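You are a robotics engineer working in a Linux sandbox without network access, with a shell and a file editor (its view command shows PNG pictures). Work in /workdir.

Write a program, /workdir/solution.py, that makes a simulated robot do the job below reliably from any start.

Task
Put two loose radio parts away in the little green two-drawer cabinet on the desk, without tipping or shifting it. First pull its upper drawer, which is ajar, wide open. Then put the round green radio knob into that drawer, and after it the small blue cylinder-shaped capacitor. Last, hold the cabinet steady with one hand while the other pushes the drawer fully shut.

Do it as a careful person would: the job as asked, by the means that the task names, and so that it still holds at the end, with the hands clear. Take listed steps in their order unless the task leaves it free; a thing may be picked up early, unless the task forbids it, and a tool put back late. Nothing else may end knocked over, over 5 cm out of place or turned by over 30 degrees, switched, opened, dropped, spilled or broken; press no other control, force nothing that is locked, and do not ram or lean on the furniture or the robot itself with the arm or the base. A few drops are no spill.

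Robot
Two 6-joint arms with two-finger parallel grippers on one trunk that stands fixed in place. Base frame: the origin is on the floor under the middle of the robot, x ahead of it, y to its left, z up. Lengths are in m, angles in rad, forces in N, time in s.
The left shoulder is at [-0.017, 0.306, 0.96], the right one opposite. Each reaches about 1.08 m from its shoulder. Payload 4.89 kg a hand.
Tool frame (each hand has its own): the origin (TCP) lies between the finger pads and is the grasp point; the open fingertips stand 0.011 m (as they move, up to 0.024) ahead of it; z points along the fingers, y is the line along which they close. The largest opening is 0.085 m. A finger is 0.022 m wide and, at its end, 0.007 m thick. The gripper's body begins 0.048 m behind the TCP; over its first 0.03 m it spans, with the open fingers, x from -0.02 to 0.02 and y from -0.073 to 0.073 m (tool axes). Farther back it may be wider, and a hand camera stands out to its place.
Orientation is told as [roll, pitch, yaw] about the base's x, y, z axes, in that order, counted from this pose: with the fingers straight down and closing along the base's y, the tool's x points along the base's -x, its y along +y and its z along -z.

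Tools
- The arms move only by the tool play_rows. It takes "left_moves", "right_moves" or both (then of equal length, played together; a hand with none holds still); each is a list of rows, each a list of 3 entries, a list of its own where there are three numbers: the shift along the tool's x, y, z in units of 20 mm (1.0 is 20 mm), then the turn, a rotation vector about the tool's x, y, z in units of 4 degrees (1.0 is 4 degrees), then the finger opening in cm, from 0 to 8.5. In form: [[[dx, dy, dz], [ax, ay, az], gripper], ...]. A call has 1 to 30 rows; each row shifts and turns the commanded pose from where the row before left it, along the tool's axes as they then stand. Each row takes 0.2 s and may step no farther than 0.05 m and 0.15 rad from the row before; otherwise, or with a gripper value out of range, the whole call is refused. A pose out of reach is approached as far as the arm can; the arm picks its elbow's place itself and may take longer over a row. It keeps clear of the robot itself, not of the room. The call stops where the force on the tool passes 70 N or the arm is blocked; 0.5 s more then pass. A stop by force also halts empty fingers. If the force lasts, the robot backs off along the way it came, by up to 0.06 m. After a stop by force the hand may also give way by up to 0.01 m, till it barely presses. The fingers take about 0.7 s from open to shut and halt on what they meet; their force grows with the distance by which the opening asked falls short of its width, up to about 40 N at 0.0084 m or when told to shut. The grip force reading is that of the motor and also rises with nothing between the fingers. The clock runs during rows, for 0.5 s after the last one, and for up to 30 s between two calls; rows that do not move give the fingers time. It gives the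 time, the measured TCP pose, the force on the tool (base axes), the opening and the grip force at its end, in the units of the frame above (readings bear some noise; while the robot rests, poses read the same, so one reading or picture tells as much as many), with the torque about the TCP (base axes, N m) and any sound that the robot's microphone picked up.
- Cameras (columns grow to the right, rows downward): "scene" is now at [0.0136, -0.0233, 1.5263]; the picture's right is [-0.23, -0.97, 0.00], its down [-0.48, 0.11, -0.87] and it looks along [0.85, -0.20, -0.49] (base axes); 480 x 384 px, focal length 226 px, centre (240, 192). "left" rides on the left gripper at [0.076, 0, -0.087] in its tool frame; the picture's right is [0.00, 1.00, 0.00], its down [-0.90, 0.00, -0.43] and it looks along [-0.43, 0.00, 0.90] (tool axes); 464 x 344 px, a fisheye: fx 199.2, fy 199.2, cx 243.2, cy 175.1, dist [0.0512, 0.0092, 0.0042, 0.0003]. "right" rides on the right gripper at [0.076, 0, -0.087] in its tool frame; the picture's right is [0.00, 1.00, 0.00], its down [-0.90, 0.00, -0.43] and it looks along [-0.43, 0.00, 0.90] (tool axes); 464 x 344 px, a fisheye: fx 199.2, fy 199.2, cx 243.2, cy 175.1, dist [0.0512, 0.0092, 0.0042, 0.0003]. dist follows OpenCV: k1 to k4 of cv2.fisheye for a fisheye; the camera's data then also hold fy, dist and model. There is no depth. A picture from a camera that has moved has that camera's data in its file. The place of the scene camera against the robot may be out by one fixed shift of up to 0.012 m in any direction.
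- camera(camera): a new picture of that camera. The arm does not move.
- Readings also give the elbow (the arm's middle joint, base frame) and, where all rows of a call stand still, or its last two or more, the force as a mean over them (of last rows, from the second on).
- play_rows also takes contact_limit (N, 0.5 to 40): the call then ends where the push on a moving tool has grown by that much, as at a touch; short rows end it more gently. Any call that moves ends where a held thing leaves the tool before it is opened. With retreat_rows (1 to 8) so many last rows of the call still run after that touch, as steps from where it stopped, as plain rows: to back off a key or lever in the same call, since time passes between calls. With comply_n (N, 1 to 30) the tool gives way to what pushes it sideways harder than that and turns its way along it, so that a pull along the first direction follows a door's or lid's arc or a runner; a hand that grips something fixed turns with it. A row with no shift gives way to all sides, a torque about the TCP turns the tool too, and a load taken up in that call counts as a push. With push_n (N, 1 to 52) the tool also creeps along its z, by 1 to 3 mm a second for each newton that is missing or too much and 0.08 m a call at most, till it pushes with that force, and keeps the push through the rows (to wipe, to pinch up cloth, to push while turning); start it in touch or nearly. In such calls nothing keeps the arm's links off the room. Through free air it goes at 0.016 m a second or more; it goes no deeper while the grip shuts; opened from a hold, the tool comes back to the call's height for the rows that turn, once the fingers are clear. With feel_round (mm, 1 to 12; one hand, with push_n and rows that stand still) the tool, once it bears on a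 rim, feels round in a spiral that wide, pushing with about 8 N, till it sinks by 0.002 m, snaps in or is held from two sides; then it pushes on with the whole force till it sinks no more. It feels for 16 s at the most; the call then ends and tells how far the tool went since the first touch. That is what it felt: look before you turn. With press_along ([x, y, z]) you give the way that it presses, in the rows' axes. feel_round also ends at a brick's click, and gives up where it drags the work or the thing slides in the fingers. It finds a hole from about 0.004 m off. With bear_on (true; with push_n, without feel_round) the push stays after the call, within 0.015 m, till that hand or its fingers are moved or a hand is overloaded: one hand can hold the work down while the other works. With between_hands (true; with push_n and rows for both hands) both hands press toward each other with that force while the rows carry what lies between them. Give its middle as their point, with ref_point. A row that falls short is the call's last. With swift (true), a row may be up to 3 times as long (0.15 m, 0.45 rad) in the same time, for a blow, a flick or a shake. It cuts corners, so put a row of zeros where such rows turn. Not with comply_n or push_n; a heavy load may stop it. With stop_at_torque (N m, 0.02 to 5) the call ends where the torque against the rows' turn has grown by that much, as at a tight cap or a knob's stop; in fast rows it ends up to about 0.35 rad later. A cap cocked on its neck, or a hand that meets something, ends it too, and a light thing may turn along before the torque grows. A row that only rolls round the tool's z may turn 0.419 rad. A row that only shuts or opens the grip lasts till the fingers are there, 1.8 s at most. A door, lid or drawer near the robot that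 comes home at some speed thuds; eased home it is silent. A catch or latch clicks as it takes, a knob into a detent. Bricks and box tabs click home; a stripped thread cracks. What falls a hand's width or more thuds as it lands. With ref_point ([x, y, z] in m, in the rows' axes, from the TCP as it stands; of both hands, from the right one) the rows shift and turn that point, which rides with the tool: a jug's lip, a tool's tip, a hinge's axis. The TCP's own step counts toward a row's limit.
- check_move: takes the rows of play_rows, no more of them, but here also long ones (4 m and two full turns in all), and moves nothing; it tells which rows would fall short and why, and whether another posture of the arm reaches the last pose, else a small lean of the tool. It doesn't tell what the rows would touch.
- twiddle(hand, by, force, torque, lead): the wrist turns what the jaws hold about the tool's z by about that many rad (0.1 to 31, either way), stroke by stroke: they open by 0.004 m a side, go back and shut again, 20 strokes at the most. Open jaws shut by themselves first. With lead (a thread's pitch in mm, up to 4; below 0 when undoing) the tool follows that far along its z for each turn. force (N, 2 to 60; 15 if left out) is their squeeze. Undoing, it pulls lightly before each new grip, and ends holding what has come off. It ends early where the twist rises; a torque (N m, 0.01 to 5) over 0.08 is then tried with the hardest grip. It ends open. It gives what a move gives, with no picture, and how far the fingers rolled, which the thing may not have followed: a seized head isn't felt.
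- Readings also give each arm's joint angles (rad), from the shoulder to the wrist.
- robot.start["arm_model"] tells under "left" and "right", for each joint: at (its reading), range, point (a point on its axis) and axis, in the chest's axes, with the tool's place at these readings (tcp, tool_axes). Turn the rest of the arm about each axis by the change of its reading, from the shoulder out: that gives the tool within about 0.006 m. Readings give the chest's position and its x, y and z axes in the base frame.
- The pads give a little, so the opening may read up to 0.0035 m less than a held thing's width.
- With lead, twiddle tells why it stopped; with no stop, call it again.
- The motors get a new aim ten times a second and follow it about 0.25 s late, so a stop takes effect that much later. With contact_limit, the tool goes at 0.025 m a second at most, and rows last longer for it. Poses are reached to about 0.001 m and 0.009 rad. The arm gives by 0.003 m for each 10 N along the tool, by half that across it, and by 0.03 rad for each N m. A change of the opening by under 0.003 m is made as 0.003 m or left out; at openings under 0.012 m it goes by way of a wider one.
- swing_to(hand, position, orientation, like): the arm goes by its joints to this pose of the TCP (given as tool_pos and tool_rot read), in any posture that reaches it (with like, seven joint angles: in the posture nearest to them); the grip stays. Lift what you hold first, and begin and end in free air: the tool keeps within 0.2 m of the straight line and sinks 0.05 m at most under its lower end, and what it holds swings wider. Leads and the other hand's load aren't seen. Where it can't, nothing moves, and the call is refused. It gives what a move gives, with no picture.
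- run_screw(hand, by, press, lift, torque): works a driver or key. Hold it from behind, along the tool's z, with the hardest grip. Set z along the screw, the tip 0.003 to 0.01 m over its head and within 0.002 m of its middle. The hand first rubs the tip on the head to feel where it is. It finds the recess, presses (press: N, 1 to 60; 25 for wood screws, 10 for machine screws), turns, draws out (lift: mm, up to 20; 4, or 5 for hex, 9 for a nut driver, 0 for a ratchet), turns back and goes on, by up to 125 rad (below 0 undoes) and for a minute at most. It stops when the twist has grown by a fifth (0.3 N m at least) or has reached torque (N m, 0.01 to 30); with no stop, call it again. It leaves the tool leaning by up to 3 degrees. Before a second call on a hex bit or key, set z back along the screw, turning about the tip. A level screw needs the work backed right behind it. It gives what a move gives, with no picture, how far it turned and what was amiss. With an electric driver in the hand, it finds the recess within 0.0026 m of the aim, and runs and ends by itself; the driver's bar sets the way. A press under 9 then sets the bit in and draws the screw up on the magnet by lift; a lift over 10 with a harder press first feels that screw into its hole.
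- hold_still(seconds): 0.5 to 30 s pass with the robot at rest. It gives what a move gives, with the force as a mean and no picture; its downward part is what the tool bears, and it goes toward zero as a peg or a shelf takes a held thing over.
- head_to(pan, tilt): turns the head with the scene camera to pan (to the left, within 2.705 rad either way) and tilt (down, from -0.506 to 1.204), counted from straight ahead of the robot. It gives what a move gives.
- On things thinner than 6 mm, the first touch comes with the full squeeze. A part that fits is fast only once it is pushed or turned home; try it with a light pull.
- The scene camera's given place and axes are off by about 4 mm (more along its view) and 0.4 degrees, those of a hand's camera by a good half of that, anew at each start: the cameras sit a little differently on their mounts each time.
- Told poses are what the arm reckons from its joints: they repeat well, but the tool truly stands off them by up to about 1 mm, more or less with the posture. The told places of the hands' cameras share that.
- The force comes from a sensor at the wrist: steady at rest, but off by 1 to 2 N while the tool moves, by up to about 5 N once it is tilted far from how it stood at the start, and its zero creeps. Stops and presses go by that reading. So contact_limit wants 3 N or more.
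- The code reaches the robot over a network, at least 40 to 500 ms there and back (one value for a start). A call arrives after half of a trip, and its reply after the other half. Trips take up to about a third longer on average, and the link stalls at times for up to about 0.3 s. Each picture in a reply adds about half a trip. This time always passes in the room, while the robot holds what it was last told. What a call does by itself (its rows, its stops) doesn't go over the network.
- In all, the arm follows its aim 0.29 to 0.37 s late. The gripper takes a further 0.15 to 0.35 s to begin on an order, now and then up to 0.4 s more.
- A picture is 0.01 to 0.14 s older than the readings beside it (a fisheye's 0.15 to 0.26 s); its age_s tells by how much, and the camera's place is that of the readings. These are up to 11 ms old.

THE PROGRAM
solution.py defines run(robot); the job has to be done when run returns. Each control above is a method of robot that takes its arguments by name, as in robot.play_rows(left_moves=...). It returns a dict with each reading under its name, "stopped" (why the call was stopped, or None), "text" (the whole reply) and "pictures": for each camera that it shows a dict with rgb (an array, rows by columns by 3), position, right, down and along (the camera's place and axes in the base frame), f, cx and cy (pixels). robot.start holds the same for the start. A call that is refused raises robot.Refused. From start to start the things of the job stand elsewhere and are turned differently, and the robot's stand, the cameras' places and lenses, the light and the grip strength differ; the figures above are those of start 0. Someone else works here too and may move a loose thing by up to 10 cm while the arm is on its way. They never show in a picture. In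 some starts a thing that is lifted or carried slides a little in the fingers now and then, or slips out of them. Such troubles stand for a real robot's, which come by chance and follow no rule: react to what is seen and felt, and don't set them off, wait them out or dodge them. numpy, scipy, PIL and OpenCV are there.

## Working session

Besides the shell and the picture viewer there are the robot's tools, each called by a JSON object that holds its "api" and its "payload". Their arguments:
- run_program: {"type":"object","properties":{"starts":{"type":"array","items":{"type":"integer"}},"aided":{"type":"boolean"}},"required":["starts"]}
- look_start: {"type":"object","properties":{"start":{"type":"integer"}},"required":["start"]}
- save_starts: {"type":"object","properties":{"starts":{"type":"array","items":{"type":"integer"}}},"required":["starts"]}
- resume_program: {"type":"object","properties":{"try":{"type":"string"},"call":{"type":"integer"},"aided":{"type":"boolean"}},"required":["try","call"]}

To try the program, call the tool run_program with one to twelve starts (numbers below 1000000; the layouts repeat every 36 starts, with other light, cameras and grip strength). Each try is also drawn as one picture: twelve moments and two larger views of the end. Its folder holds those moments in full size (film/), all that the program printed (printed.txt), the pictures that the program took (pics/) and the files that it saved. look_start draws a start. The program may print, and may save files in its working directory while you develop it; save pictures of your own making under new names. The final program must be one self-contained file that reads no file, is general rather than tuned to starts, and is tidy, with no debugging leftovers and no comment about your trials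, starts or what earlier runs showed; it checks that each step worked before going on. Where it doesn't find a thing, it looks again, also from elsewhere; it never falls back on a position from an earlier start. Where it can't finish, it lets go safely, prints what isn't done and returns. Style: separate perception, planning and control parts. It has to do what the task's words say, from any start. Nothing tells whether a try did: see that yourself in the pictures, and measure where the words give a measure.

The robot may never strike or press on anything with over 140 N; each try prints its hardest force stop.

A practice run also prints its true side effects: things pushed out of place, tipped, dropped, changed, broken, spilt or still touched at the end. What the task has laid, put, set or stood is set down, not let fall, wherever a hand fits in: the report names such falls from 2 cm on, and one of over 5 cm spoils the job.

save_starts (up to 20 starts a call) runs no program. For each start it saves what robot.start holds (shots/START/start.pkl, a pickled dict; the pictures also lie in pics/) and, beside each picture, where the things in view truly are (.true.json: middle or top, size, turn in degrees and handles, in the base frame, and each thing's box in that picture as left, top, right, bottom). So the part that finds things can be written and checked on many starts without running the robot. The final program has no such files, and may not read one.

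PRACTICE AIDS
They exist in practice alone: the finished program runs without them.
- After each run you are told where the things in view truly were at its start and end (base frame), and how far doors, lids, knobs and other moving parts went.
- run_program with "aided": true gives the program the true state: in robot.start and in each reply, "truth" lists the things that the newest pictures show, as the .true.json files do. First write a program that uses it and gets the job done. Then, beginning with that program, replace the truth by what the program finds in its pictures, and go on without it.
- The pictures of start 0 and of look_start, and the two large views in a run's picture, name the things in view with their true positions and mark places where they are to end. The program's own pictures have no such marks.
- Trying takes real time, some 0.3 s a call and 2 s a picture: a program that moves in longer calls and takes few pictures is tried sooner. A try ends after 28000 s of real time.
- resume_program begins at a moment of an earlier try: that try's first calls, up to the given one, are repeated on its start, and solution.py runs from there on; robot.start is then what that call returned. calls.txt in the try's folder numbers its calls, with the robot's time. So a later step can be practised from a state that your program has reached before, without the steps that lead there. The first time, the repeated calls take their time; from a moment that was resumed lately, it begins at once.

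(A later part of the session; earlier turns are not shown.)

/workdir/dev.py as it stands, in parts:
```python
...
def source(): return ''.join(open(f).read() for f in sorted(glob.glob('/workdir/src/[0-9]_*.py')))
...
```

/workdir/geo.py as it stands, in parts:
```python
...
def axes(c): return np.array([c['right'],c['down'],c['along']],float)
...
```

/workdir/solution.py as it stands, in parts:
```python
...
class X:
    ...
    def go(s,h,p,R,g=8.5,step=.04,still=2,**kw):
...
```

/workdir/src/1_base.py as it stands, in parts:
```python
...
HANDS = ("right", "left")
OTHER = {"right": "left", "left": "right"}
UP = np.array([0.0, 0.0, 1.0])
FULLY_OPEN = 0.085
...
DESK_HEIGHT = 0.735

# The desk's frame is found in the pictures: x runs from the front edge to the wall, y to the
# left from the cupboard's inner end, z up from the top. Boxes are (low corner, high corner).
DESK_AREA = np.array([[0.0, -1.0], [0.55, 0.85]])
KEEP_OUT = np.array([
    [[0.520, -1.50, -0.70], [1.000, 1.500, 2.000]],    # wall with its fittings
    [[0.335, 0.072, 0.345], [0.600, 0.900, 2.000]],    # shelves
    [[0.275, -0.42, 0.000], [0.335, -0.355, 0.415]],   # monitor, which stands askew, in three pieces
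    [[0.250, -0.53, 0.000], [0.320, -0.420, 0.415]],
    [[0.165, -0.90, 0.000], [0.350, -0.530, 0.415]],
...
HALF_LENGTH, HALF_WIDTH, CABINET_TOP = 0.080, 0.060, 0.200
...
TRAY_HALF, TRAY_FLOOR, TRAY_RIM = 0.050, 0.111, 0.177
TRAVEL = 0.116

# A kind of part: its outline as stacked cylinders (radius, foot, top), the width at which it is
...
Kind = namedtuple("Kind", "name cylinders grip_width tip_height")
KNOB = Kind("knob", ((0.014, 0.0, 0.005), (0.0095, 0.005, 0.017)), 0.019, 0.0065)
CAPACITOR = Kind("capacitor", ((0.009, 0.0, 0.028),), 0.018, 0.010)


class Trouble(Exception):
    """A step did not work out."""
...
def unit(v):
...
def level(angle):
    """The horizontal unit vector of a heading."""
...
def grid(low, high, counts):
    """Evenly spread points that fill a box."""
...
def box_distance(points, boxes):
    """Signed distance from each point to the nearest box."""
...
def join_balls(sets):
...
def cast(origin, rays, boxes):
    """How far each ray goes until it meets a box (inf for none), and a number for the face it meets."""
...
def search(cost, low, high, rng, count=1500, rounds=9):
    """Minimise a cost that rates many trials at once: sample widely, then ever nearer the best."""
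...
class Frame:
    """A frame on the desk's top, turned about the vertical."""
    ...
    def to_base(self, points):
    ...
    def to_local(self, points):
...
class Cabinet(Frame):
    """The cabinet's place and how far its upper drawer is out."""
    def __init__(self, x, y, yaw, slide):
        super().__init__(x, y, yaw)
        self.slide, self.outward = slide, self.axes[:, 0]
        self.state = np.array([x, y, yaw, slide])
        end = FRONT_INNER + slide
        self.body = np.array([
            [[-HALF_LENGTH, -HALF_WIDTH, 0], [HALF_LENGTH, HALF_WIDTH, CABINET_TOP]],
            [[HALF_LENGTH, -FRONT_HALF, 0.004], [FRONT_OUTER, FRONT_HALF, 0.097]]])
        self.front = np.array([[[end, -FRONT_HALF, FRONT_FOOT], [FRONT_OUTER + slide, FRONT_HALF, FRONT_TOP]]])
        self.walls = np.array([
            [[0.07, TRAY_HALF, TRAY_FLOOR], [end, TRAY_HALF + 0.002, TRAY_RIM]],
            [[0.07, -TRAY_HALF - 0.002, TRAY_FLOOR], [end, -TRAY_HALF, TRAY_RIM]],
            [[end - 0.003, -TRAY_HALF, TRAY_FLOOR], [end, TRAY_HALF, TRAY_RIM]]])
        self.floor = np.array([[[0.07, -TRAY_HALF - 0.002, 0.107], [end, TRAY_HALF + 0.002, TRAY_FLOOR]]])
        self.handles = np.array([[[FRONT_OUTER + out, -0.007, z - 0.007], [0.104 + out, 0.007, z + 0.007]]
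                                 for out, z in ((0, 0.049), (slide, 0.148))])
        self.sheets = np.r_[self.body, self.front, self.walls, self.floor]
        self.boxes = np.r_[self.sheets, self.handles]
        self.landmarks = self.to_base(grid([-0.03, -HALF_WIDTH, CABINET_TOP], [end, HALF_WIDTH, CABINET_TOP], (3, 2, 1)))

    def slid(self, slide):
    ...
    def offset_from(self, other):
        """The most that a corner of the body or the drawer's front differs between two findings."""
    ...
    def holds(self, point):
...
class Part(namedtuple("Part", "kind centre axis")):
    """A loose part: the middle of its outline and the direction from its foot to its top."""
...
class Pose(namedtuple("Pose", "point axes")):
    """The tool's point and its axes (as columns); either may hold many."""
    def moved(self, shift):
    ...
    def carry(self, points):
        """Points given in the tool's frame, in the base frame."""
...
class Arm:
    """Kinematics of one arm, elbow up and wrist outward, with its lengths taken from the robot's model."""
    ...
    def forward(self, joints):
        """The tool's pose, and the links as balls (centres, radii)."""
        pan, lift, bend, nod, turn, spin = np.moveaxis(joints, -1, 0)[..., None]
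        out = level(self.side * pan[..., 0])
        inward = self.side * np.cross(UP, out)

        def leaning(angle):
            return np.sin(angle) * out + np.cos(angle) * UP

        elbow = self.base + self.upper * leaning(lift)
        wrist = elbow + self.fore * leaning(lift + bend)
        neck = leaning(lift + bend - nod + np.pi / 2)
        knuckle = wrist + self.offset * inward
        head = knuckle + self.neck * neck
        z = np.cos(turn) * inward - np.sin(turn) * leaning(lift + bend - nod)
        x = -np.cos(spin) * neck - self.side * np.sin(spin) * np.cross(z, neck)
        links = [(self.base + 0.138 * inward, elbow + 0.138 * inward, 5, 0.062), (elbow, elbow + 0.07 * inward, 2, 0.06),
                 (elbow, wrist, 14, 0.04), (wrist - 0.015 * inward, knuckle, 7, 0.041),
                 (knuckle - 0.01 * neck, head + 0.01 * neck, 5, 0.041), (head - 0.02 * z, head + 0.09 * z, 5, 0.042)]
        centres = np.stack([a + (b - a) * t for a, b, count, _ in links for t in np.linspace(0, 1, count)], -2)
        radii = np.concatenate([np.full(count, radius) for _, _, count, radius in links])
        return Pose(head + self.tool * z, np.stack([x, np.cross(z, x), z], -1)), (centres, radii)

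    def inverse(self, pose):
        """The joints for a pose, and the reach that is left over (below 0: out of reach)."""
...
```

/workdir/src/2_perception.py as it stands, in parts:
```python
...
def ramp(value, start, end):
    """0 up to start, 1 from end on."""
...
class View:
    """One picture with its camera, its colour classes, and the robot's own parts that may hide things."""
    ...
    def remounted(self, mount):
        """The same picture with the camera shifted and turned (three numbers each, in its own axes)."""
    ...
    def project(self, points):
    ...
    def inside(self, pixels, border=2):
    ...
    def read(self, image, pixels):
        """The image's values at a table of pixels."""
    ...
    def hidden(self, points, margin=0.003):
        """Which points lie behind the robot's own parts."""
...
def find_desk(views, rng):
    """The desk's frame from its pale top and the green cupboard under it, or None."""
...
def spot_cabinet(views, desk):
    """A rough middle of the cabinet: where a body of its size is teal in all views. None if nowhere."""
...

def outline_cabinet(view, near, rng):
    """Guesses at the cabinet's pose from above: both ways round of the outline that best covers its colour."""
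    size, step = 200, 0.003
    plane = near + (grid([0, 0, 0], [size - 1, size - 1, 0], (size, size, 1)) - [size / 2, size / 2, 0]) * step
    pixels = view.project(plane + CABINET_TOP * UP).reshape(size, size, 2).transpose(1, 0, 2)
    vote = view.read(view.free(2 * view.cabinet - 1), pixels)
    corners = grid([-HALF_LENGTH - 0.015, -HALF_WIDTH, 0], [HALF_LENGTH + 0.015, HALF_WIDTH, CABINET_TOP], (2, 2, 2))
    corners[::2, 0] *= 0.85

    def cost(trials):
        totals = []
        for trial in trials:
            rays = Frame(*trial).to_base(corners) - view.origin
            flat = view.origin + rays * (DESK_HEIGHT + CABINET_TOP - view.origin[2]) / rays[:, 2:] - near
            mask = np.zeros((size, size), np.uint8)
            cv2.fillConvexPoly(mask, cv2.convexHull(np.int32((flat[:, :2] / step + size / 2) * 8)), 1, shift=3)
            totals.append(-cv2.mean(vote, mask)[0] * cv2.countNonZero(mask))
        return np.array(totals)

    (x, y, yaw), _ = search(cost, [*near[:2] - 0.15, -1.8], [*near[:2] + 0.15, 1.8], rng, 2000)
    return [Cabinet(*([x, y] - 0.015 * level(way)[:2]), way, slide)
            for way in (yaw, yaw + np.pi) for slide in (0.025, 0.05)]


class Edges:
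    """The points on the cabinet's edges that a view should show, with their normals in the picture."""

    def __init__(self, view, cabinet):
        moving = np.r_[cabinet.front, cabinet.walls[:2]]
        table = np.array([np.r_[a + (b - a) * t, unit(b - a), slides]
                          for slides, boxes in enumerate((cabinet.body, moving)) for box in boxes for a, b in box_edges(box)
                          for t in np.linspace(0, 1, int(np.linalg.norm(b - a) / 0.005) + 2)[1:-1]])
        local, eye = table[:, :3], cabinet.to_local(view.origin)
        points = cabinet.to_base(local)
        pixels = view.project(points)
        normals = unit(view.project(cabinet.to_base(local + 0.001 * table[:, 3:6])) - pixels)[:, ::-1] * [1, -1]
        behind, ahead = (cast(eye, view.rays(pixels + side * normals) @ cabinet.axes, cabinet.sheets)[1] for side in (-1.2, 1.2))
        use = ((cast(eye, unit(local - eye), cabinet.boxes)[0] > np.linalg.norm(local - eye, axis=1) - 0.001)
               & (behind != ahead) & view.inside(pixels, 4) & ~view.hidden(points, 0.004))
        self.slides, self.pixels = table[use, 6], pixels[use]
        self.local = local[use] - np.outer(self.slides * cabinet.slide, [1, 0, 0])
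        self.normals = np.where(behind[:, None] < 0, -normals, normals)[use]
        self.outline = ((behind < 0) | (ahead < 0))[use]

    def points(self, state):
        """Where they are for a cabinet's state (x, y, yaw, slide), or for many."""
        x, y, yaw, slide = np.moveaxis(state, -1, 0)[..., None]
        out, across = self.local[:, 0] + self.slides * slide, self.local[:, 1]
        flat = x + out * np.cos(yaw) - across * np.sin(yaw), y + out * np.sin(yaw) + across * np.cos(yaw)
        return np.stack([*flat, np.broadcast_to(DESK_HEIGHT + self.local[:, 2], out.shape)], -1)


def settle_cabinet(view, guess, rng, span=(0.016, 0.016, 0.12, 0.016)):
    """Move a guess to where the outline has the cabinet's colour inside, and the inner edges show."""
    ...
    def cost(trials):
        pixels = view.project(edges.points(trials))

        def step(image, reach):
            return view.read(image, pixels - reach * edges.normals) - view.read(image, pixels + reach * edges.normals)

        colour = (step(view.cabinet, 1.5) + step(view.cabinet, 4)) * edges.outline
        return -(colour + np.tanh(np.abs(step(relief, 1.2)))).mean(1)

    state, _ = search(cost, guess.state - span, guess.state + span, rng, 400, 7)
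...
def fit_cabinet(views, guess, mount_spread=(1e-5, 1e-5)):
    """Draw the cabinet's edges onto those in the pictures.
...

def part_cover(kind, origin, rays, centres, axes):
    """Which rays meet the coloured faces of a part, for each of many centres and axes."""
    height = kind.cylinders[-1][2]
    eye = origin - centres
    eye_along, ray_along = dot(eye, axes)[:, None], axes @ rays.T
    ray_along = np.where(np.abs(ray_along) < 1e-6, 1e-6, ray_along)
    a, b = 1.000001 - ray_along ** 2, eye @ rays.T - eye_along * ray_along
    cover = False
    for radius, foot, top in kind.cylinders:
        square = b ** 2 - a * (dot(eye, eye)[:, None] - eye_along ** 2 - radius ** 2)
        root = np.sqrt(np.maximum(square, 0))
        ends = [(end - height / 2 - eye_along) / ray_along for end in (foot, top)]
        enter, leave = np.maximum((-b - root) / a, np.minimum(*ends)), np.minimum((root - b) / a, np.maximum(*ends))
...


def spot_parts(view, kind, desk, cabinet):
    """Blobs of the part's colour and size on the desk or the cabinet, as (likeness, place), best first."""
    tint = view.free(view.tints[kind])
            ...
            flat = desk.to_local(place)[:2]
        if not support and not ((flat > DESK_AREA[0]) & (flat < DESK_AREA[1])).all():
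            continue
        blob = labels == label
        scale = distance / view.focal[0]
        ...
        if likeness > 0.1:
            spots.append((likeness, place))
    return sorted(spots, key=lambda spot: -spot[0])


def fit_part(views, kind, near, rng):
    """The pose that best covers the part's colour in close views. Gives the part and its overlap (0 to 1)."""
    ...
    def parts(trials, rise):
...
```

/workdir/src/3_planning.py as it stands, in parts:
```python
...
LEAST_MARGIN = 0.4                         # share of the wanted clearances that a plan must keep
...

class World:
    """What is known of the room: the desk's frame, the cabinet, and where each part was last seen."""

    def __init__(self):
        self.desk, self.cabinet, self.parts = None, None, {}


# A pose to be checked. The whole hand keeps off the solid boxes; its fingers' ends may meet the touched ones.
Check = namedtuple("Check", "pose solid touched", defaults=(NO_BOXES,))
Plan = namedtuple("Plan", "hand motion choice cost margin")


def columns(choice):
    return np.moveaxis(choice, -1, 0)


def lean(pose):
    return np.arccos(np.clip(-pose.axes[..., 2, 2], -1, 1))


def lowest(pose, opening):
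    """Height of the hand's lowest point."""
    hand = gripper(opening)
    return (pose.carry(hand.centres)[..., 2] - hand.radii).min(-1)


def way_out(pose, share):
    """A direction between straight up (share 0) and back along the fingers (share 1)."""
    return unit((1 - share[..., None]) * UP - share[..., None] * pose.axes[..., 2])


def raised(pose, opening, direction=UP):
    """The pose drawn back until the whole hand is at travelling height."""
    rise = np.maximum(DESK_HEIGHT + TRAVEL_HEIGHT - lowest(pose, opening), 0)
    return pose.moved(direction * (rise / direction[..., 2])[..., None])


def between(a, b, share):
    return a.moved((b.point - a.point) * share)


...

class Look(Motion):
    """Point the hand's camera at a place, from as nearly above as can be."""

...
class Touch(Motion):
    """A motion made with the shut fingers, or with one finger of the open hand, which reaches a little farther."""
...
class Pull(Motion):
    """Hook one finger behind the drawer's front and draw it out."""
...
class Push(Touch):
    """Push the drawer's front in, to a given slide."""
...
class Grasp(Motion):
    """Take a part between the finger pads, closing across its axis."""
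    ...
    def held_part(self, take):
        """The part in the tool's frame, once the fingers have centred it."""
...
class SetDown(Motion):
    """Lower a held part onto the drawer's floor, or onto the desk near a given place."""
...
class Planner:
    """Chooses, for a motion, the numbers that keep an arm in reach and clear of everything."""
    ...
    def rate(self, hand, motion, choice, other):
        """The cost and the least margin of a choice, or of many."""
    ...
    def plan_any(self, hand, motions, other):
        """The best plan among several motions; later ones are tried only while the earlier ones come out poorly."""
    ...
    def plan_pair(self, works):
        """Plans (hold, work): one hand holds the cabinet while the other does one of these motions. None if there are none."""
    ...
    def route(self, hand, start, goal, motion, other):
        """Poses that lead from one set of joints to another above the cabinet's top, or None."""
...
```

```bash
cd /workdir && python - <<'EOF'
p='src/1_base.py'; s=open(p).read()
s=s.replace("links = [(self.base + 0.138 * inward, elbow + 0.138 * inward, 5, 0.062),","links = [((self.base + elbow) / 2 + 0.138 * inward, elbow + 0.138 * inward, 5, 0.06),")
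s=s.replace('''        self.landmarks =''','''        self.middle = self.to_base([slide / 2, 0, CABINET_TOP])
        self.landmarks =''')
s=s.replace('''CAPACITOR = Kind("capacitor", ((0.009, 0.0, 0.028),), 0.018, 0.010)
''','''CAPACITOR = Kind("capacitor", ((0.009, 0.0, 0.028),), 0.018, 0.010)
KINDS = (KNOB, CAPACITOR)
''')
s=s.replace("TRAVEL = 0.116\n","TRAVEL, AJAR = 0.116, 0.025\n")
open(p,'w').write(s)

p='src/3_planning.py'; s=open(p).read()
a=s.index('class World:'); b=s.index('# A pose to be checked')
s=s[:a].rstrip('\n')+'\n\n'+s[b:]
open(p,'w').write(s)

p='src/2_perception.py'; s=open(p).read()
a=s.index('def outline_cabinet('); b=s.index('class Edges')
s=s[:a]+'''def outline_cabinet(view, near, slide, rng):
    """Guesses at the cabinet's pose from above: both ways round of the outline that best covers its colour."""
    size, step = 220, 0.003
    plane = near * [1, 1, 0] + (grid([0, 0, 0], [size - 1, size - 1, 0], (size, size, 1)) - [size / 2, size / 2, 0]) * step
    pixels = view.project(plane + (DESK_HEIGHT + CABINET_TOP) * UP).reshape(size, size, 2).transpose(1, 0, 2)
    vote = view.read(view.free(2 * view.cabinet - 1), pixels)
    shape = Cabinet(0.0, 0.0, 0.0, slide)
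    corners = np.concatenate([grid(*box, (2, 2, 2)) for box in (shape.body[0], shape.front[0])]) - [slide / 2, 0, 0]

    def cost(trials):
        totals = []
        for trial in trials:
            rays = Frame(*trial).to_base(corners) - view.origin
            flat = view.origin + rays * (DESK_HEIGHT + CABINET_TOP - view.origin[2]) / rays[:, 2:] - near
            mask = np.zeros((size, size), np.uint8)
            cv2.fillConvexPoly(mask, cv2.convexHull(np.int32((flat[:, :2] / step + size / 2) * 8)), 1, shift=3)
            totals.append(-cv2.mean(vote, mask)[0] * cv2.countNonZero(mask))
        return np.array(totals)

    (x, y, yaw), _ = search(cost, [*near[:2] - 0.15, -np.pi], [*near[:2] + 0.15, np.pi], rng, 2500)
    return [Cabinet(*([x, y] - slide / 2 * level(way)[:2]), way, slide) for way in (yaw, yaw + np.pi)]


'''+s[b:]
s=s.replace('''        return -(colour + np.tanh(np.abs(step(relief, 1.2)))).mean(1)
''','''        return 0.01 * (((trials - guess.state) / span) ** 2).sum(1) - (colour + np.tanh(np.abs(step(relief, 1.2)))).mean(1)
''')
s=s.replace('''def part_cover(''','''def locate_cabinet(view, guess, rng):
    """The cabinet in one view, near a guess or else anywhere around it, and the share of its edges that agree."""
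    def guesses():
        yield guess
        yield settle_cabinet(view, guess, rng)
        for slide in (guess.slide, *np.linspace(0, TRAVEL, 5)):
            yield from (settle_cabinet(view, rough, rng) for rough in outline_cabinet(view, guess.middle, slide, rng))

    fits = []
    for start in guesses():
        cabinet, _, agreement = fit_cabinet([view], start)
        fits.append((cabinet, agreement))
        best = max(fits, key=lambda fit: fit[1])
        if len(fits) % 2 == 0 and best[1] > 0.78 - 0.01 * len(fits):
            break
    return best


def part_cover(''')
s=s.replace('''        if not support and not ((flat > DESK_AREA[0]) & (flat < DESK_AREA[1])).all():
            continue
''','''        on_desk = ((flat > DESK_AREA[0]) & (flat < DESK_AREA[1])).all()
        if not support and (not on_desk or box_distance(np.r_[flat, 0.03], KEEP_OUT) < 0):
            continue
''')
s=s.replace("sorted(spots, key=lambda spot: -spot[0])","spots").replace(", as (likeness, place), best first.",", as (likeness, place).")
s=s.replace('''            spots.append((likeness, place))''','''            spots.append((likeness * ramp(distance, 1.0, 0.3), place))''')
s=s.rstrip('\n')+'''


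class World:
    """What is known of the room: the desk's frame, the cabinet, the parts, and which places have been seen."""

    def __init__(self, desk, cabinet):
        self.desk, self.cabinet = desk, cabinet
        self.parts, self.trust, self.stored = {}, {}, set()
        self.lookalikes = {kind: np.zeros((0, 3)) for kind in KINDS}
        places = grid([0.02, -0.64, 0.01], [0.5, 0.32, 0.01], (25, 49, 1))
        self.places = desk.to_base(places[box_distance(places + 0.02 * UP, KEEP_OUT) > 0.005])
        self.bare = np.zeros(len(self.places), bool)
        self.unseen = {kind: np.ones(len(self.places), bool) for kind in KINDS}

    def move_cabinet(self, cabinet):
        """Take a new finding of the cabinet; what lies in its drawer goes along."""
        for kind in self.stored:
            part, old = self.parts[kind], self.cabinet
            centre = cabinet.to_base(old.to_local(part.centre) + [cabinet.slide - old.slide, 0, 0])
            self.parts[kind] = Part(kind, centre, cabinet.axes @ (part.axis @ old.axes))
        self.cabinet = cabinet

    def shown(self, view, points):
        """Which points a view shows from near by, with nothing known in the way."""
        eye, distance = self.cabinet.to_local(view.origin), np.linalg.norm(points - view.origin, axis=1)
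        depth, _ = cast(eye, unit(self.cabinet.to_local(points) - eye), self.cabinet.sheets + [[-0.004], [0.004]])
        return (distance < 0.5) & (depth > distance) & view.inside(view.project(points), 12) & ~view.hidden(points, 0.008)

    def note(self, view, kinds):
        """Take in where a view shows these loose parts, and where it shows none."""
        shown = self.shown(view, self.places)
        patches = view.project(self.places[shown, None] + grid([-0.02, -0.02, -0.01], [0.02, 0.02, -0.01], (3, 3, 1)))
        if shown.any():
            self.bare[shown] = view.read(view.pale, patches).min(1) > 0.5
        for kind in kinds:
            self.unseen[kind] &= ~shown
            if kind in self.parts and self.shown(view, self.parts[kind].centre[None])[0]:
                self.trust[kind] *= 0.3
            for likeness, place in spot_parts(view, kind, self.desk, self.cabinet):
                if likeness > self.trust.get(kind, 0) and not (np.linalg.norm(self.lookalikes[kind] - place, axis=1) < 0.02).any():
                    self.put(Part(kind, place, UP), likeness)

    def put(self, part, trust=1.0):
        self.parts[part.kind], self.trust[part.kind] = part, trust

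    def lose(self, kind):
        """Forget where a part is; every place has to be looked at anew."""
        self.parts.pop(kind, None)
        self.trust.pop(kind, None)
        self.unseen[kind][:] = True

    def unseen_places(self, kind):
        beside = box_distance(self.cabinet.to_local(self.places), self.cabinet.body) > 0.012
        return self.places[self.unseen[kind] & beside]

    def free_places(self, kind):
        """Bare places with room for a hand all round, even with the drawer open."""
        room = np.minimum(box_distance(self.desk.to_local(self.places), KEEP_OUT) + 0.03,
                          box_distance(self.cabinet.to_local(self.places + 0.1 * UP), self.cabinet.slid(TRAVEL).boxes))
        for other in self.parts.values():
            if other.kind is not kind:
                room = np.minimum(room, np.linalg.norm(self.places - other.centre, axis=1) + 0.02)
        return self.places[self.bare & (room > 0.09) & (self.desk.to_local(self.places)[:, 0] > 0.07)]


'''
open(p,'w').write(s)
EOF
cat > src/4_control.py <<'EOF'
# ======================================================================================
# Control
# ======================================================================================

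ROW_SHIFT, ROW_TURN, MOST_ROWS = 0.02, np.radians(4), 30
BUMP = 6.0             # a push on the hand that ends a move near things
TOUCH = 3.5            # a push that counts as having touched, in slow moves
HOLD_FORCE = 14.0


def turn_between(a, b):
    return Rotation.from_matrix(a.axes.T @ b.axes).as_rotvec()


class Body:
    """The robot: its latest readings, its cameras, and the moves of one hand at a time."""

    def __init__(self, robot):
        self.robot, self.reading = robot, robot.start
        self.arms = {hand: Arm(robot.start["arm_model"][hand], np.array(robot.start["chest position"])) for hand in HANDS}
        self.orders = dict.fromkeys(HANDS, FULLY_OPEN)
        self.mounts = {camera: np.zeros(6) for camera in (*HANDS, "scene")}

    def pose(self, hand):
        turn = Rotation.from_euler("xyz", self.reading[f"{hand}_tool_rot"]).as_matrix()
        return Pose(np.array(self.reading[f"{hand}_tool_pos"]), turn * [-1, 1, -1])

    def joints(self, hand):
        return np.delete(self.reading[f"{hand}_joint angles"], 2)

    def width(self, hand):
        return round(float(np.clip(self.reading[f"{hand}_width"], 0, FULLY_OPEN)), 3)

    def force(self, hand):
        return np.array(self.reading.get(f"{hand}_mean force", self.reading[f"{hand}_force"]))

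    def balls(self, hand, rough=True):
        return self.arms[hand].balls(self.joints(hand), self.width(hand), rough)

    def view(self, camera, picture=None):
        picture = picture or self.robot.camera(camera=camera)["pictures"][camera]
        return View(picture, join_balls([self.balls(hand, rough=False) for hand in HANDS])).remounted(self.mounts[camera])

    def turn_head(self, pan, tilt):
        self.reading = self.robot.head_to(pan=pan, tilt=tilt)

    def play(self, hand, poses, rest=0, **options):
        """Go through these poses, one row each, then rest for some rows. Gives why it stopped, or None."""
        poses = [self.pose(hand), *poses]
        poses += poses[-1:] * rest
        rows = [[((b.point - a.point) @ a.axes / ROW_SHIFT).tolist(), (turn_between(a, b) / ROW_TURN).tolist(), 100 * self.orders[hand]]
                for a, b in zip(poses, poses[1:])]
        for first in range(0, len(rows), MOST_ROWS):
            try:
                self.reading = self.robot.play_rows(**{f"{hand}_moves": rows[first:first + MOST_ROWS]}, **options)
            except self.robot.Refused as refusal:
                raise Trouble(f"a move was refused: {refusal}") from None
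            if self.reading["stopped"]:
                return self.reading["stopped"]
        return None

    def follow(self, hand, poses):
        """Go along a finely sampled path in free air, speeding up and slowing down gently."""
        steps = [max(np.linalg.norm(b.point - a.point) / 0.035, np.linalg.norm(turn_between(a, b)) / 0.11)
                 for a, b in zip(poses, poses[1:])]
        done = np.cumsum([0, *steps])
        pace = np.minimum(np.bartlett(int(done[-1]) + 6)[1:-1] * (done[-1] + 5) / 6, 1)
        marks = np.searchsorted(done, np.cumsum(pace) / pace.sum() * done[-1]).clip(0, len(poses) - 1)
        return self.play(hand, [poses[mark] for mark in marks], rest=2)

    def line(self, hand, goal, step=0.02, **options):
        """Go straight to a pose, by about this much in a row."""
        start = self.pose(hand)
        shift, turn = goal.point - start.point, turn_between(start, goal)
        count = int(max(np.linalg.norm(shift) / step, np.linalg.norm(turn) / 0.1)) + 1
        return self.play(hand, [Pose(start.point + share * shift, start.axes @ Rotation.from_rotvec(share * turn).as_matrix())
                                for share in np.linspace(0, 1, count + 1)[1:]], **options)

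    def miss(self, hand, goal):
        return np.linalg.norm(goal.point - self.pose(hand).point)

    def trim(self, hand, goal):
        """Take out what is left of an error, and check that the hand is there."""
        if self.miss(hand, goal) > 0.001:
            self.line(hand, goal, rest=2, contact_limit=BUMP)
        if self.miss(hand, goal) > 0.004:
            raise Trouble(f"the {hand} hand did not get to its place")

    def grip(self, hand, opening, rest=5):
        self.orders[hand] = opening
        self.play(hand, [], rest)

    def bear_down(self, hand):
        """Press straight down, and go on doing so until this hand next moves."""
        self.play(hand, [], 10, push_n=HOLD_FORCE, press_along=(-UP @ self.pose(hand).axes).tolist(), bear_on=True)


class Pilot:
    """Takes the hands along planned ways, and remembers how to get them out again."""

    def __init__(self, body, planner):
        self.body, self.planner = body, planner
        self.rests = {hand: body.joints(hand) for hand in HANDS}
        self.ways_out = {hand: [] for hand in HANDS}
        self.held = dict.fromkeys(HANDS)

    def plan(self, hand, *motions):
        """A plan for this hand with the other one at rest; None if there is no room for it."""
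        other = self.body.arms[OTHER[hand]].balls(self.rests[OTHER[hand]], FULLY_OPEN, rough=True)
        plan = self.planner.plan_any(hand, motions, other)
        return plan if plan.margin >= LEAST_MARGIN else None

    def path(self, plan):
        return plan.motion.path(plan.choice, self.planner.world)

    def check_hold(self, hand):
        if self.held[hand] and not 0.008 < self.body.width(hand) < 0.034:
            kind, self.held[hand] = self.held[hand].kind, None
            self.planner.world.lose(kind)
            raise Trouble(f"the {kind.name} is not in the fingers")

    def travel(self, hand, joints, opening=FULLY_OPEN):
        """Go to these joint angles above the cabinet's top; an empty hand takes the opening on the way."""
        body = self.body
        self.back_out(hand)
        if not self.held[hand]:
            body.orders[hand] = opening
        if np.abs(joints - body.joints(hand)).max() < 0.01:
            return body.grip(hand, body.orders[hand])
        poses = self.planner.route(hand, body.joints(hand), joints, Carry(body.width(hand), self.held[hand]), body.balls(OTHER[hand]))
        if poses is None:
            raise Trouble(f"there is no clear way for the {hand} arm")
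        stopped = body.follow(hand, poses)
        if stopped:
            body.grip(hand, body.orders[hand])
        self.check_hold(hand)
        if stopped or body.miss(hand, poses[-1]) > 0.01:
            raise Trouble(f"the {hand} arm was stopped on its way: {stopped}")

    def rest(self, hand):
        if np.abs(self.rests[hand] - self.body.joints(hand)).max() > 0.05:
            self.travel(hand, self.rests[hand])

    def begin(self, plan, alone=True):
        """Go to where a plan begins."""
        if alone:
            self.rest(OTHER[plan.hand])
        self.travel(plan.hand, self.body.arms[plan.hand].inverse(self.path(plan)[0])[0], plan.motion.opening)

    def advance(self, hand, goal, step=0.02, limit=BUMP):
        """Go straight on among things until the goal or a touch. Gives whether something was touched."""
        self.ways_out[hand].append(self.body.pose(hand))
        stopped = self.body.line(hand, goal, step, rest=2, contact_limit=limit)
        if stopped and self.held[hand]:
            self.body.grip(hand, 0.0)
        self.check_hold(hand)
        return bool(stopped)

    def reach(self, hand, goal):
        """Go straight to a goal that should be free."""
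        if self.advance(hand, goal):
            raise Trouble(f"the {hand} hand met something on its way in")
        self.body.trim(hand, goal)

    def back_out(self, hand):
        """Go back up the way the hand came."""
        while self.ways_out[hand]:
            goal = self.ways_out[hand].pop()
            if self.body.line(hand, goal, 0.012):
                self.body.grip(hand, self.body.orders[hand])
                self.body.line(hand, goal, 0.012, contact_limit=2 * BUMP)
        self.check_hold(hand)


EOF
cat > src/5_job.py <<'EOF'
# ======================================================================================
# The job
# ======================================================================================

ATTEMPTS = 8
WIDE_OPEN, SHUT = TRAVEL - 0.012, 0.004


def survey(body, rng):
    """Find the desk and, roughly, the cabinet; look around with the head if the first pictures don't show them."""
    views = [body.view(camera, picture) for camera, picture in body.robot.start["pictures"].items()]
    for pan in (0.0, -0.6, 0.6, -1.2, 1.2, None):
        desk = find_desk(views, rng)
        place = spot_cabinet(views, desk) if desk else None
        if place is not None:
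            return World(desk, Cabinet(*place[:2], 0.0, AJAR))
        if pan is not None:
            body.turn_head(pan, 0.6)
            views.append(body.view("scene"))
    raise Trouble("the desk or the cabinet is nowhere to be seen")


class Job:
    """The steps of the task. Each checks its result and raises Trouble if it is to be tried again."""

    def __init__(self, robot):
        self.rng, self.body = np.random.default_rng(0), Body(robot)
        self.world = survey(self.body, self.rng)
        self.planner = Planner(self.body.arms, self.world, self.rng)
        self.pilot = Pilot(self.body, self.planner)
        self.scout = self.hands_by_nearness(self.world.cabinet.origin)[0]
        self.cabinet_sure = False
        self.last_seen = {kind: self.world.desk.to_base([0.2, 0.05, 0]) for kind in KINDS}

    def hands_by_nearness(self, point):
        return sorted(HANDS, key=lambda hand: np.linalg.norm(point - self.body.arms[hand].base))

    def loose(self):
        held = [part.kind for part in self.pilot.held.values() if part]
        return [kind for kind in KINDS if kind not in self.world.stored and kind not in held]

    # ---- looking ----

    def look(self, hands, motion):
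        for hand in hands:
            plan = self.pilot.plan(hand, motion)
            if plan:
                self.pilot.begin(plan)
                return self.body.view(hand)
        raise Trouble("no hand can look there")

    def measure_cabinet(self, spins=(-0.8, 0.8), mount_spread=(1e-5, 1e-5)):
        """Look at the cabinet from above with the hand turned in several ways, and fit it to all those views."""
        world, views = self.world, []
        for spin in spins * 4:
            view = self.look([self.scout], Look(world.cabinet.middle, 0.28, spin))
            found, agreement = locate_cabinet(view, world.cabinet, self.rng)
            if agreement < 0.55:
                continue
            views = [*views, view] if found.offset_from(world.cabinet) < 0.025 else [view]
            world.move_cabinet(found)
            if len(views) >= len(spins):
                found, mount, agreement = fit_cabinet(views[-len(spins):], found, mount_spread)
                if agreement > 0.62:
                    world.move_cabinet(found)
                    self.body.mounts[self.scout] += mount
                    for view in views:
                        world.note(view.remounted(mount), self.loose())
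                    self.cabinet_sure = True
                    return
        raise Trouble("the cabinet cannot be made out")

    def confirm_cabinet(self, hand):
        """Check from where the hand is that the cabinet still stands where it was measured; else measure it anew."""
        before, view = self.world.cabinet, self.body.view(hand)
        start = before if hand == self.scout else settle_cabinet(view, before, self.rng)
        found, _, agreement = fit_cabinet([view], start)
        if agreement > 0.6 and found.offset_from(before) < (0.006 if hand == self.scout else 0.015):
            return True
        self.measure_cabinet()
        if self.world.cabinet.offset_from(before) > 0.004:
            raise Trouble("the cabinet has been moved")
        return False

    def find(self, kind):
        """Look at where a part was seen; failing that, at the places not yet seen, the nearest ones first."""
        world = self.world
        for _ in range(14):
            if kind in world.parts:
                place = world.parts[kind].centre
                view = self.look(self.hands_by_nearness(place), Look(place, 0.33, hidden=True))
                del world.parts[kind], world.trust[kind]
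                world.note(view, self.loose())
                if kind in world.parts and np.linalg.norm(world.parts[kind].centre - place) < 0.04:
                    self.last_seen[kind] = world.parts[kind].centre
                    return view
                continue
            places = world.unseen_places(kind)
            if not len(places):
                world.lookalikes[kind] = np.zeros((0, 3))
                world.lose(kind)
                self.measure_cabinet()
                continue
            place = places[np.linalg.norm(places - self.last_seen[kind], axis=1).argmin()]
            world.unseen[kind] &= np.linalg.norm(world.places - place, axis=1) > 0.025
            world.note(self.look(self.hands_by_nearness(place), Look(place, 0.33, hidden=True)), self.loose())
        raise Trouble(f"the {kind.name} is nowhere to be seen")

    def inspect(self, plan, views):
        """Refit the part that is to be grasped to the newest close view, and to the earlier ones that agree with it."""
        world, expected, view = self.world, plan.motion.part, self.body.view(plan.hand)
        kind = expected.kind
        spots = [place for _, place in spot_parts(view, kind, world.desk, world.cabinet)
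                 if np.linalg.norm(place - expected.centre) < 0.02]
        if not spots:
            world.lose(kind)
            world.note(view, self.loose())
            raise Trouble(f"the {kind.name} is no longer where it was")
        views.append(view)
        part, overlap = fit_part(views, kind, spots[0], self.rng)
        if overlap < 0.4:
            world.lookalikes[kind] = np.r_[world.lookalikes[kind], spots[:1]]
            world.lose(kind)
            raise Trouble(f"that is not the {kind.name}")
        world.put(part)
        plan.motion.part = part
        askew = not part.upright and abs(part.axis @ self.body.pose(plan.hand).axes[:, 1]) > 0.3
        if askew or self.planner.rate(plan.hand, plan.motion, plan.choice, self.body.balls(OTHER[plan.hand]))[1] < LEAST_MARGIN / 2:
            raise Trouble(f"the {kind.name} has to be taken another way")

    # ---- the drawer ----

    def ready_pair(self, pair):
        """Bring both hands over their places and have the holding one bear down on the cabinet."""
        hold, work = pair
        first, second = sorted(pair, key=lambda plan: plan.hand == self.scout)
        while True:
            self.pilot.begin(first)
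            self.pilot.begin(second, alone=False)
            if self.confirm_cabinet(self.scout):
                break
            self.pilot.begin(first)
            self.pilot.begin(second, alone=False)
            break
        _, over, touch = self.pilot.path(hold)
        self.pilot.reach(hold.hand, over)
        free = self.body.force(hold.hand)
        if not self.pilot.advance(hold.hand, touch.moved(-0.006 * UP), 0.001, TOUCH):
            raise Trouble("the holding hand did not meet the cabinet")
        self.body.bear_down(hold.hand)
        if (self.body.force(hold.hand) - free)[2] < HOLD_FORCE / 3:
            raise Trouble("the holding hand does not bear on the cabinet")

    def release_pair(self, pair, slide):
        self.world.move_cabinet(self.world.cabinet.slid(slide))
        for plan in pair[::-1]:
            self.pilot.back_out(plan.hand)
        self.measure_cabinet()

    def pull_drawer(self):
        """Pull the drawer wide open, with the other hand steadying the cabinet if it can reach."""
        pilot, cabinet = self.pilot, self.world.cabinet
        plans = self.planner.plan_pair([Pull()])
        if plans:
            self.ready_pair(plans)
        else:
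            plans = (pilot.plan(self.scout, Pull()),)
            if plans[0] is None:
                raise Trouble("no hand can get behind the drawer's front")
            pilot.begin(plans[0])
            if not self.confirm_cabinet(self.scout):
                pilot.begin(plans[0])
        hand = plans[-1].hand
        above, hook, pulled, free, away = pilot.path(plans[-1])
        pilot.reach(hand, between(hook, above, 0.7))
        pilot.reach(hand, hook)
        self.body.line(hand, pulled, 0.003, rest=2, contact_limit=22)
        short = (pulled.point - self.body.pose(hand).point) @ cabinet.outward
        pilot.ways_out[hand] = [pose.moved(-short * cabinet.outward) for pose in (away, free)]
        self.release_pair(plans, max(TRAVEL - 0.003 - short, cabinet.slide))
        if self.world.cabinet.slide < WIDE_OPEN:
            raise Trouble("the drawer is not wide open yet")

    def push_drawer(self, slide):
        """Push the drawer in to this slide while the other hand holds the cabinet; to 0, it is eased home."""
        pilot, body, cabinet = self.pilot, self.body, self.world.cabinet
        pair = self.planner.plan_pair([Push(opening, slide) for opening in Touch.OPENINGS])
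        if pair is None:
            raise Trouble("the hands cannot hold the cabinet and push its drawer at once")
        self.ready_pair(pair)
        hand = pair[1].hand
        _, before, home, free, away = pilot.path(pair[1])
        pilot.reach(hand, before)
        stopped = body.line(hand, home.moved(0.005 * cabinet.outward), 0.004, contact_limit=22)
        if not stopped and slide == 0:
            body.line(hand, home.moved(-0.006 * cabinet.outward), 0.0006, contact_limit=7)
        short = (body.pose(hand).point - home.point) @ cabinet.outward
        pilot.ways_out[hand] = [pose.moved(short * cabinet.outward) for pose in (away, free)]
        self.release_pair(pair, np.clip(slide + short, 0, cabinet.slide))

    # ---- the parts ----

    def plan_grasp(self, part):
        """The best grasp, by a hand that can then reach into the drawer with the part upright if there is one."""
        plans = []
        for hand in self.hands_by_nearness(part.centre):
            plan = self.pilot.plan(hand, Grasp(part))
            if plan:
                plans.append(plan._replace(cost=plan.cost + (hand != self.scout) * 1.5))
        return min(plans, key=lambda plan: plan.cost, default=None)

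    def pick_up(self, plan, view):
        pilot, hand, views = self.pilot, plan.hand, [view]
        pilot.begin(plan)
        _, clear, near, _ = pilot.path(plan)
        pilot.reach(hand, clear)
        pilot.reach(hand, near)
        self.inspect(plan, views)
        _, _, near, take = pilot.path(plan)
        pilot.reach(hand, between(take, near, 0.7))
        if pilot.advance(hand, take, 0.003):
            if self.body.miss(hand, take) > 0.012:
                raise Trouble("the fingers met something on the way down")
            self.body.line(hand, self.body.pose(hand).moved(0.004 * UP))
        self.body.grip(hand, 0.0, 8)
        pilot.held[hand] = plan.motion.held_part(self.body.pose(hand))
        self.world.lose(plan.motion.part.kind)
        pilot.check_hold(hand)
        pilot.back_out(hand)

    def set_down(self, plan):
        """Lower the held part until it touches, and let go. Gives where it then is."""
        pilot, body, hand = self.pilot, self.body, plan.hand
        above, down, _ = pilot.path(plan)
        body.trim(hand, above)
        if not pilot.advance(hand, between(down, above, 0.014 / (above.point - down.point)[2]), 0.004):
            pilot.advance(hand, down.moved(-0.002 * UP), 0.0007, TOUCH)
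        if body.miss(hand, down) > 0.016:
            raise Trouble("the hand met something before the part was down")
        held, pose, pilot.held[hand] = pilot.held[hand], body.pose(hand), None
        body.grip(hand, body.width(hand) + 0.010, 6)
        pilot.back_out(hand)
        return Part(held.kind, pose.carry(held.centre[None])[0], pose.turn(held.axis))

    def set_aside(self, hand):
        """Put the held part on a free place of the desk that is handy for the hand nearest the cabinet."""
        held = self.pilot.held[hand]
        places = self.world.free_places(held.kind)
        far = np.maximum(np.linalg.norm(places - self.body.arms[self.scout].base, axis=1), 0.8)
        for place in places[np.argsort(3 * far + np.linalg.norm(places - self.last_seen[held.kind], axis=1))][:24:3]:
            plan = self.pilot.plan(hand, SetDown(held, place))
            if plan:
                self.pilot.begin(plan)
                return self.world.put(self.set_down(plan))
        raise Trouble(f"there is no free place for the {held.kind.name}")

    def clear_the_way(self):
        """Before the drawer comes out over them, move such parts aside as could not be taken afterwards."""
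        world = self.world
        for kind in self.loose():
            if kind not in world.parts or box_distance(world.cabinet.to_local(world.parts[kind].centre + 0.1 * UP),
                                                       world.cabinet.slid(TRAVEL).floor) < 0.08:
                view = self.find(kind)
                ajar, world.cabinet = world.cabinet, world.cabinet.slid(TRAVEL)
                later, world.cabinet = self.plan_grasp(world.parts[kind]), ajar
                now = None if later and later.cost < 3 else self.plan_grasp(world.parts[kind])
                if now and (later is None or now.cost < later.cost - 2):
                    self.pick_up(now, view)
                    self.set_aside(now.hand)

    # ---- the steps ----

    def study_cabinet(self):
        self.measure_cabinet((-1.9, 0.0, 1.9), (0.0013, 0.003))

    def open_drawer(self):
        if self.world.cabinet.slide < WIDE_OPEN:
            self.let_go()
            self.clear_the_way()
            self.pull_drawer()

    def put_away(self, kind):
        world, pilot = self.world, self.pilot
        self.open_drawer()
        if kind in self.loose():
            view = self.find(kind)
            if world.cabinet.holds(world.parts[kind].centre):
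                return world.stored.add(kind)
            plan = self.plan_grasp(world.parts[kind])
            if plan is None:
                self.push_drawer(AJAR)
                raise Trouble(f"the {kind.name} cannot be taken with the drawer open")
            self.pick_up(plan, view)
        hand = next(hand for hand in HANDS if pilot.held[hand])
        plan = pilot.plan(hand, SetDown(pilot.held[hand]))
        if plan is None:
            self.set_aside(hand)
            raise Trouble(f"the {kind.name} has to be taken anew to get into the drawer")
        pilot.begin(plan)
        if not self.confirm_cabinet(hand):
            pilot.begin(plan)
        world.put(self.set_down(plan))
        self.find(kind)
        if not world.cabinet.holds(world.parts[kind].centre):
            raise Trouble(f"the {kind.name} is not in the drawer")
        world.stored.add(kind)

    def shut_drawer(self):
        self.push_drawer(0.0)
        if self.world.cabinet.slide > SHUT:
            raise Trouble("the drawer is not fully shut yet")

    def let_go(self):
        for hand in HANDS:
            if self.pilot.held[hand]:
                self.set_aside(hand)

    def withdraw(self):
        self.let_go()
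        for hand in self.hands_by_nearness(self.world.cabinet.origin):
            self.pilot.back_out(hand)
        for hand in self.hands_by_nearness(self.world.cabinet.origin):
            self.pilot.rest(hand)

    def attempt(self, step):
        """Try a step until it works, backing the hands out after each trouble. Gives whether it did."""
        for _ in range(ATTEMPTS):
            try:
                for hand in HANDS:
                    self.pilot.back_out(hand)
                step()
                return True
            except Trouble as trouble:
                print(f"Trying again: {trouble}.")
        return False


def run(robot):
    names = ["measure the cabinet", "open the drawer", "put the knob in", "put the capacitor in", "shut the drawer"]
    try:
        job = Job(robot)
    except Trouble as trouble:
        return print(f"Nothing is done: {trouble}.")
    steps = [job.study_cabinet, job.open_drawer, lambda: job.put_away(KNOB), lambda: job.put_away(CAPACITOR), job.shut_drawer]
    done = next((index for index, step in enumerate(steps) if not job.attempt(step)), len(steps))
    left = names[done:] + ([] if job.attempt(job.withdraw) else ["take the hands clear"])
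    print("Not done: " + ", ".join(left) + "." if left else "Done: both parts are in the drawer, and it is shut.")
EOF
python - <<'EOF'
p='/workdir/src/3_planning.py'; s=open(p).read()
s=s.replace('''class Look(Motion):''','''class Carry(Motion):
    """A hand on its way from place to place, with what it holds."""

    def __init__(self, opening, held):
        self.opening, self.held = opening, held


class Look(Motion):''')
open(p,'w').write(s)
EOF
cat > src/dev_log.py <<'EOF'


# ---------------- development logging (not part of the final program) ----------------
import pickle as _pk, time as _tm, traceback as _tb
np.set_printoptions(precision=4, suppress=True, linewidth=220)
_L = open("log.txt", "w"); _T = {}; _SHOTS = []; _J = {}; _t0 = _tm.time()
def _log(*a):
    r = _J["body"].reading if "body" in _J else {}
    print("%6.1f" % r.get("time_s", 0), *a, file=_L, flush=True)
def _truecab():
    t, d = _T.get("card file"), _T.get("upper card file drawer")
    if not t or not d: return None
    h, c = np.array(d["handles"][0]), np.array(t["centre"])
    return Cabinet(c[0], c[1], np.angle(np.exp(1j * np.arctan2(*(h - c)[1::-1])) + np.exp(1j * np.radians(t["yaw"] - 90))), d["now"])
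def _cerr(c):
    t = _truecab()
    if t is None: return c.state
    return "err", np.r_[t.to_local(c.origin)[:2] * 1e3, np.degrees((c.yaw - t.yaw + np.pi) % (2 * np.pi) - np.pi), (c.slide - t.slide) * 1e3].round(1), "true", t.state
def _perr(p):
    t = _T.get("radio knob" if p.kind is KNOB else "capacitor")
    return (p.kind.name, p.centre, "up" if p.upright else p.axis) + (("err", ((p.centre - t["centre"]) * 1e3).round(1), "tilt", t.get("tilt")) if t else ())
class _Robot:
    def __init__(s, r): s.r, s.start, s.Refused = r, r.start, r.Refused; s.upd(r.start)
    def upd(s, x):
        for t in x.get("truth", []): _T[t["name"]] = t
    def camera(s, camera):
        x = s.r.camera(camera=camera); s.upd(x); b = _J["body"]; w = _J.get("world")
        _SHOTS.append(dict(cam=camera, pic=x["pictures"][camera], truth=dict(_T), reading={k: v for k, v in b.reading.items() if k not in ("pictures", "truth")},
                           mount=b.mounts[camera].copy(), cab=w and w.cabinet.state, desk=w and (*w.desk.origin[:2], w.desk.yaw), who=[f.name for f in _tb.extract_stack()[-6:-2]]))
        _log("  picture", len(_SHOTS) - 1, camera); return x
    def head_to(s, **k): return s.r.head_to(**k)
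    def play_rows(s, **k):
        x = s.r.play_rows(**k); s.upd(x); h = "left" if "left_moves" in k else "right"
        _log("     rows", h, len(k[h + "_moves"]), {a: b for a, b in k.items() if "moves" not in a and a != "press_along"}, x[h + "_tool_pos"], "F", x.get(h + "_mean force", x[h + "_force"]),
             "oF", x[OTHER[h] + "_force"], "w", x[h + "_width"], (x["stopped"] or "")[:110], x.get("heard") or "")
        return x
def _wrap(owner, name, show):
    f = getattr(owner, name) if owner else globals()[name]
    def g(*a, **k):
        out = f(*a, **k); show(out, *a, **k); return out
    setattr(owner, name, g) if owner else globals().__setitem__(name, g)
def _enter(owner, name):
    f = getattr(owner, name)
    def g(*a, **k):
        _log(">>", name, *[x.name for x in a[1:] if isinstance(x, Kind)], "(real %.0f)" % (_tm.time() - _t0))
        try: return f(*a, **k)
        except Trouble as e: _log("!!", name, e); raise
    setattr(owner, name, g)
for _n in "measure_cabinet confirm_cabinet find inspect ready_pair pull_drawer push_drawer pick_up set_down set_aside withdraw".split(): _enter(Job, _n)
_wrap(Body, "__init__", lambda o, s, *a: _J.update(body=s))
_wrap(World, "__init__", lambda o, s, *a: (_J.update(world=s), _log("desk", s.desk.origin, s.desk.yaw)))
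_wrap(None, "fit_cabinet", lambda o, v, *a: _log("   fit_cab", len(v), "%.2f" % o[2], *_cerr(o[0]), *([(o[1] * 1e3).round(1)] if len(v) > 2 else [])))
_wrap(None, "fit_part", lambda o, v, *a: _log("   fit_part", len(v), "%.2f" % o[1], *_perr(o[0])))
_wrap(World, "put", lambda o, s, p, t=1: _log("   put %.2f" % t, *_perr(p)))
_wrap(Planner, "plan", lambda p, *a: _log("   plan", p.hand, type(p.motion).__name__, "c%.1f m%.2f" % (p.cost, p.margin), p.choice.round(3)))
_run = run
def run(robot):
    try: _run(_Robot(robot))
    except Exception: _log(_tb.format_exc()); print(_tb.format_exc()[-600:])
    finally: _pk.dump(_SHOTS, open("shots.pkl", "wb")); print("pictures", len(_SHOTS), "real %.0f s" % (_tm.time() - _t0))
EOF
cat > build.py <<'EOF'
import sys,dev
s=dev.source()
if 'final' not in sys.argv: s+=open('/workdir/src/dev_log.py').read()
open('/workdir/solution.py','w').write(s); compile(s,'solution.py','exec'); print(len(s.splitlines()),'lines')
EOF
python build.py; python -m pyflakes solution.py 2>&1 | head
```

```text
1736 lines
python3.13: No module named pyflakes
```

{"api": "run_program", "payload": {"starts": [4], "aided": true}}

```text
start 4: the program ran to its end; ended at 1089 s after 313 calls; force stops 0; side effects: none; picture: runs/008_start4/film.png
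truly, at the start (base frame, m): upper card file drawer middle [0.671, -0.392, 0.869], slid to 0.025 (shut 0.0, open 0.116); radio knob middle [0.752, -0.242, 0.743], turned 82.0 degrees; inside of the upper card file drawer top [0.683, -0.396, 0.846], turned -112.0 degrees; capacitor middle [0.73, -0.15, 0.755], turned -90.0 degrees; card file middle [0.715, -0.409, 0.835], turned -112.0 degrees
truly, at the end (base frame, m): upper card file drawer middle [0.593, -0.361, 0.869], slid to 0.1088 (shut 0.0, open 0.116); radio knob middle [0.614, -0.371, 0.855], turned -55.0 degrees; inside of the upper card file drawer top [0.605, -0.365, 0.846], turned -112.0 degrees; capacitor middle [0.73, -0.15, 0.755], turned -90.0 degrees; card file middle [0.715, -0.409, 0.835], turned -112.0 degrees
truly, parts that move: upper card file drawer slides from 0 (shut) to 116 (open) mm: 25 at the start, 25 to 108.8 on the way, 108.8 at the end; lower card file drawer slides from 0 (shut) to 116 (open) mm: 0 at the start, 0 to 0 on the way, 0 at the end; weather board reset key slides from 0 (shut) to 3 (open) mm: -0 at the start, -0 to -0 on the way, -0 at the end; desk light switch turns from 0 (shut) to 44 (open) degrees: 44 at the start, 44 to 44 on the way, 44 at the end; adding machine total key slides from 0 (shut) to 3 (open) mm: -0 at the start, -0 to -0 on the way, -0 at the end; adding machine minus key slides from 0 (shut) to 3 (open) mm: -0 at the start, -0 to -0 on the way, -0 at the end; swivel chair seat turns from 0 (shut) to 360 (open) degrees: 0 at the start, 0 to 0 on the way, 0 at the end; keyboard one key slides from 0 (shut) to 3 (open) mm: -0 at the start, -0 to -0 on the way, -0 at the end
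Trying again: the knob is no longer where it was.
Trying again: there is no clear way for the right arm.
Trying again: there is no clear way for the right arm.
Trying again: the capacitor is nowhere to be seen.
Trying again: the capacitor is nowhere to be seen.
Trying again: the capacitor is nowhere to be seen.
Trying again: the capacitor is nowhere to be seen.
Trying again: the capacitor is nowhere to be seen.
Trying again: the capacitor is nowhere to be seen.
Not done: put the capacitor in, shut the drawer.
pictures 124 real 1822 s
```

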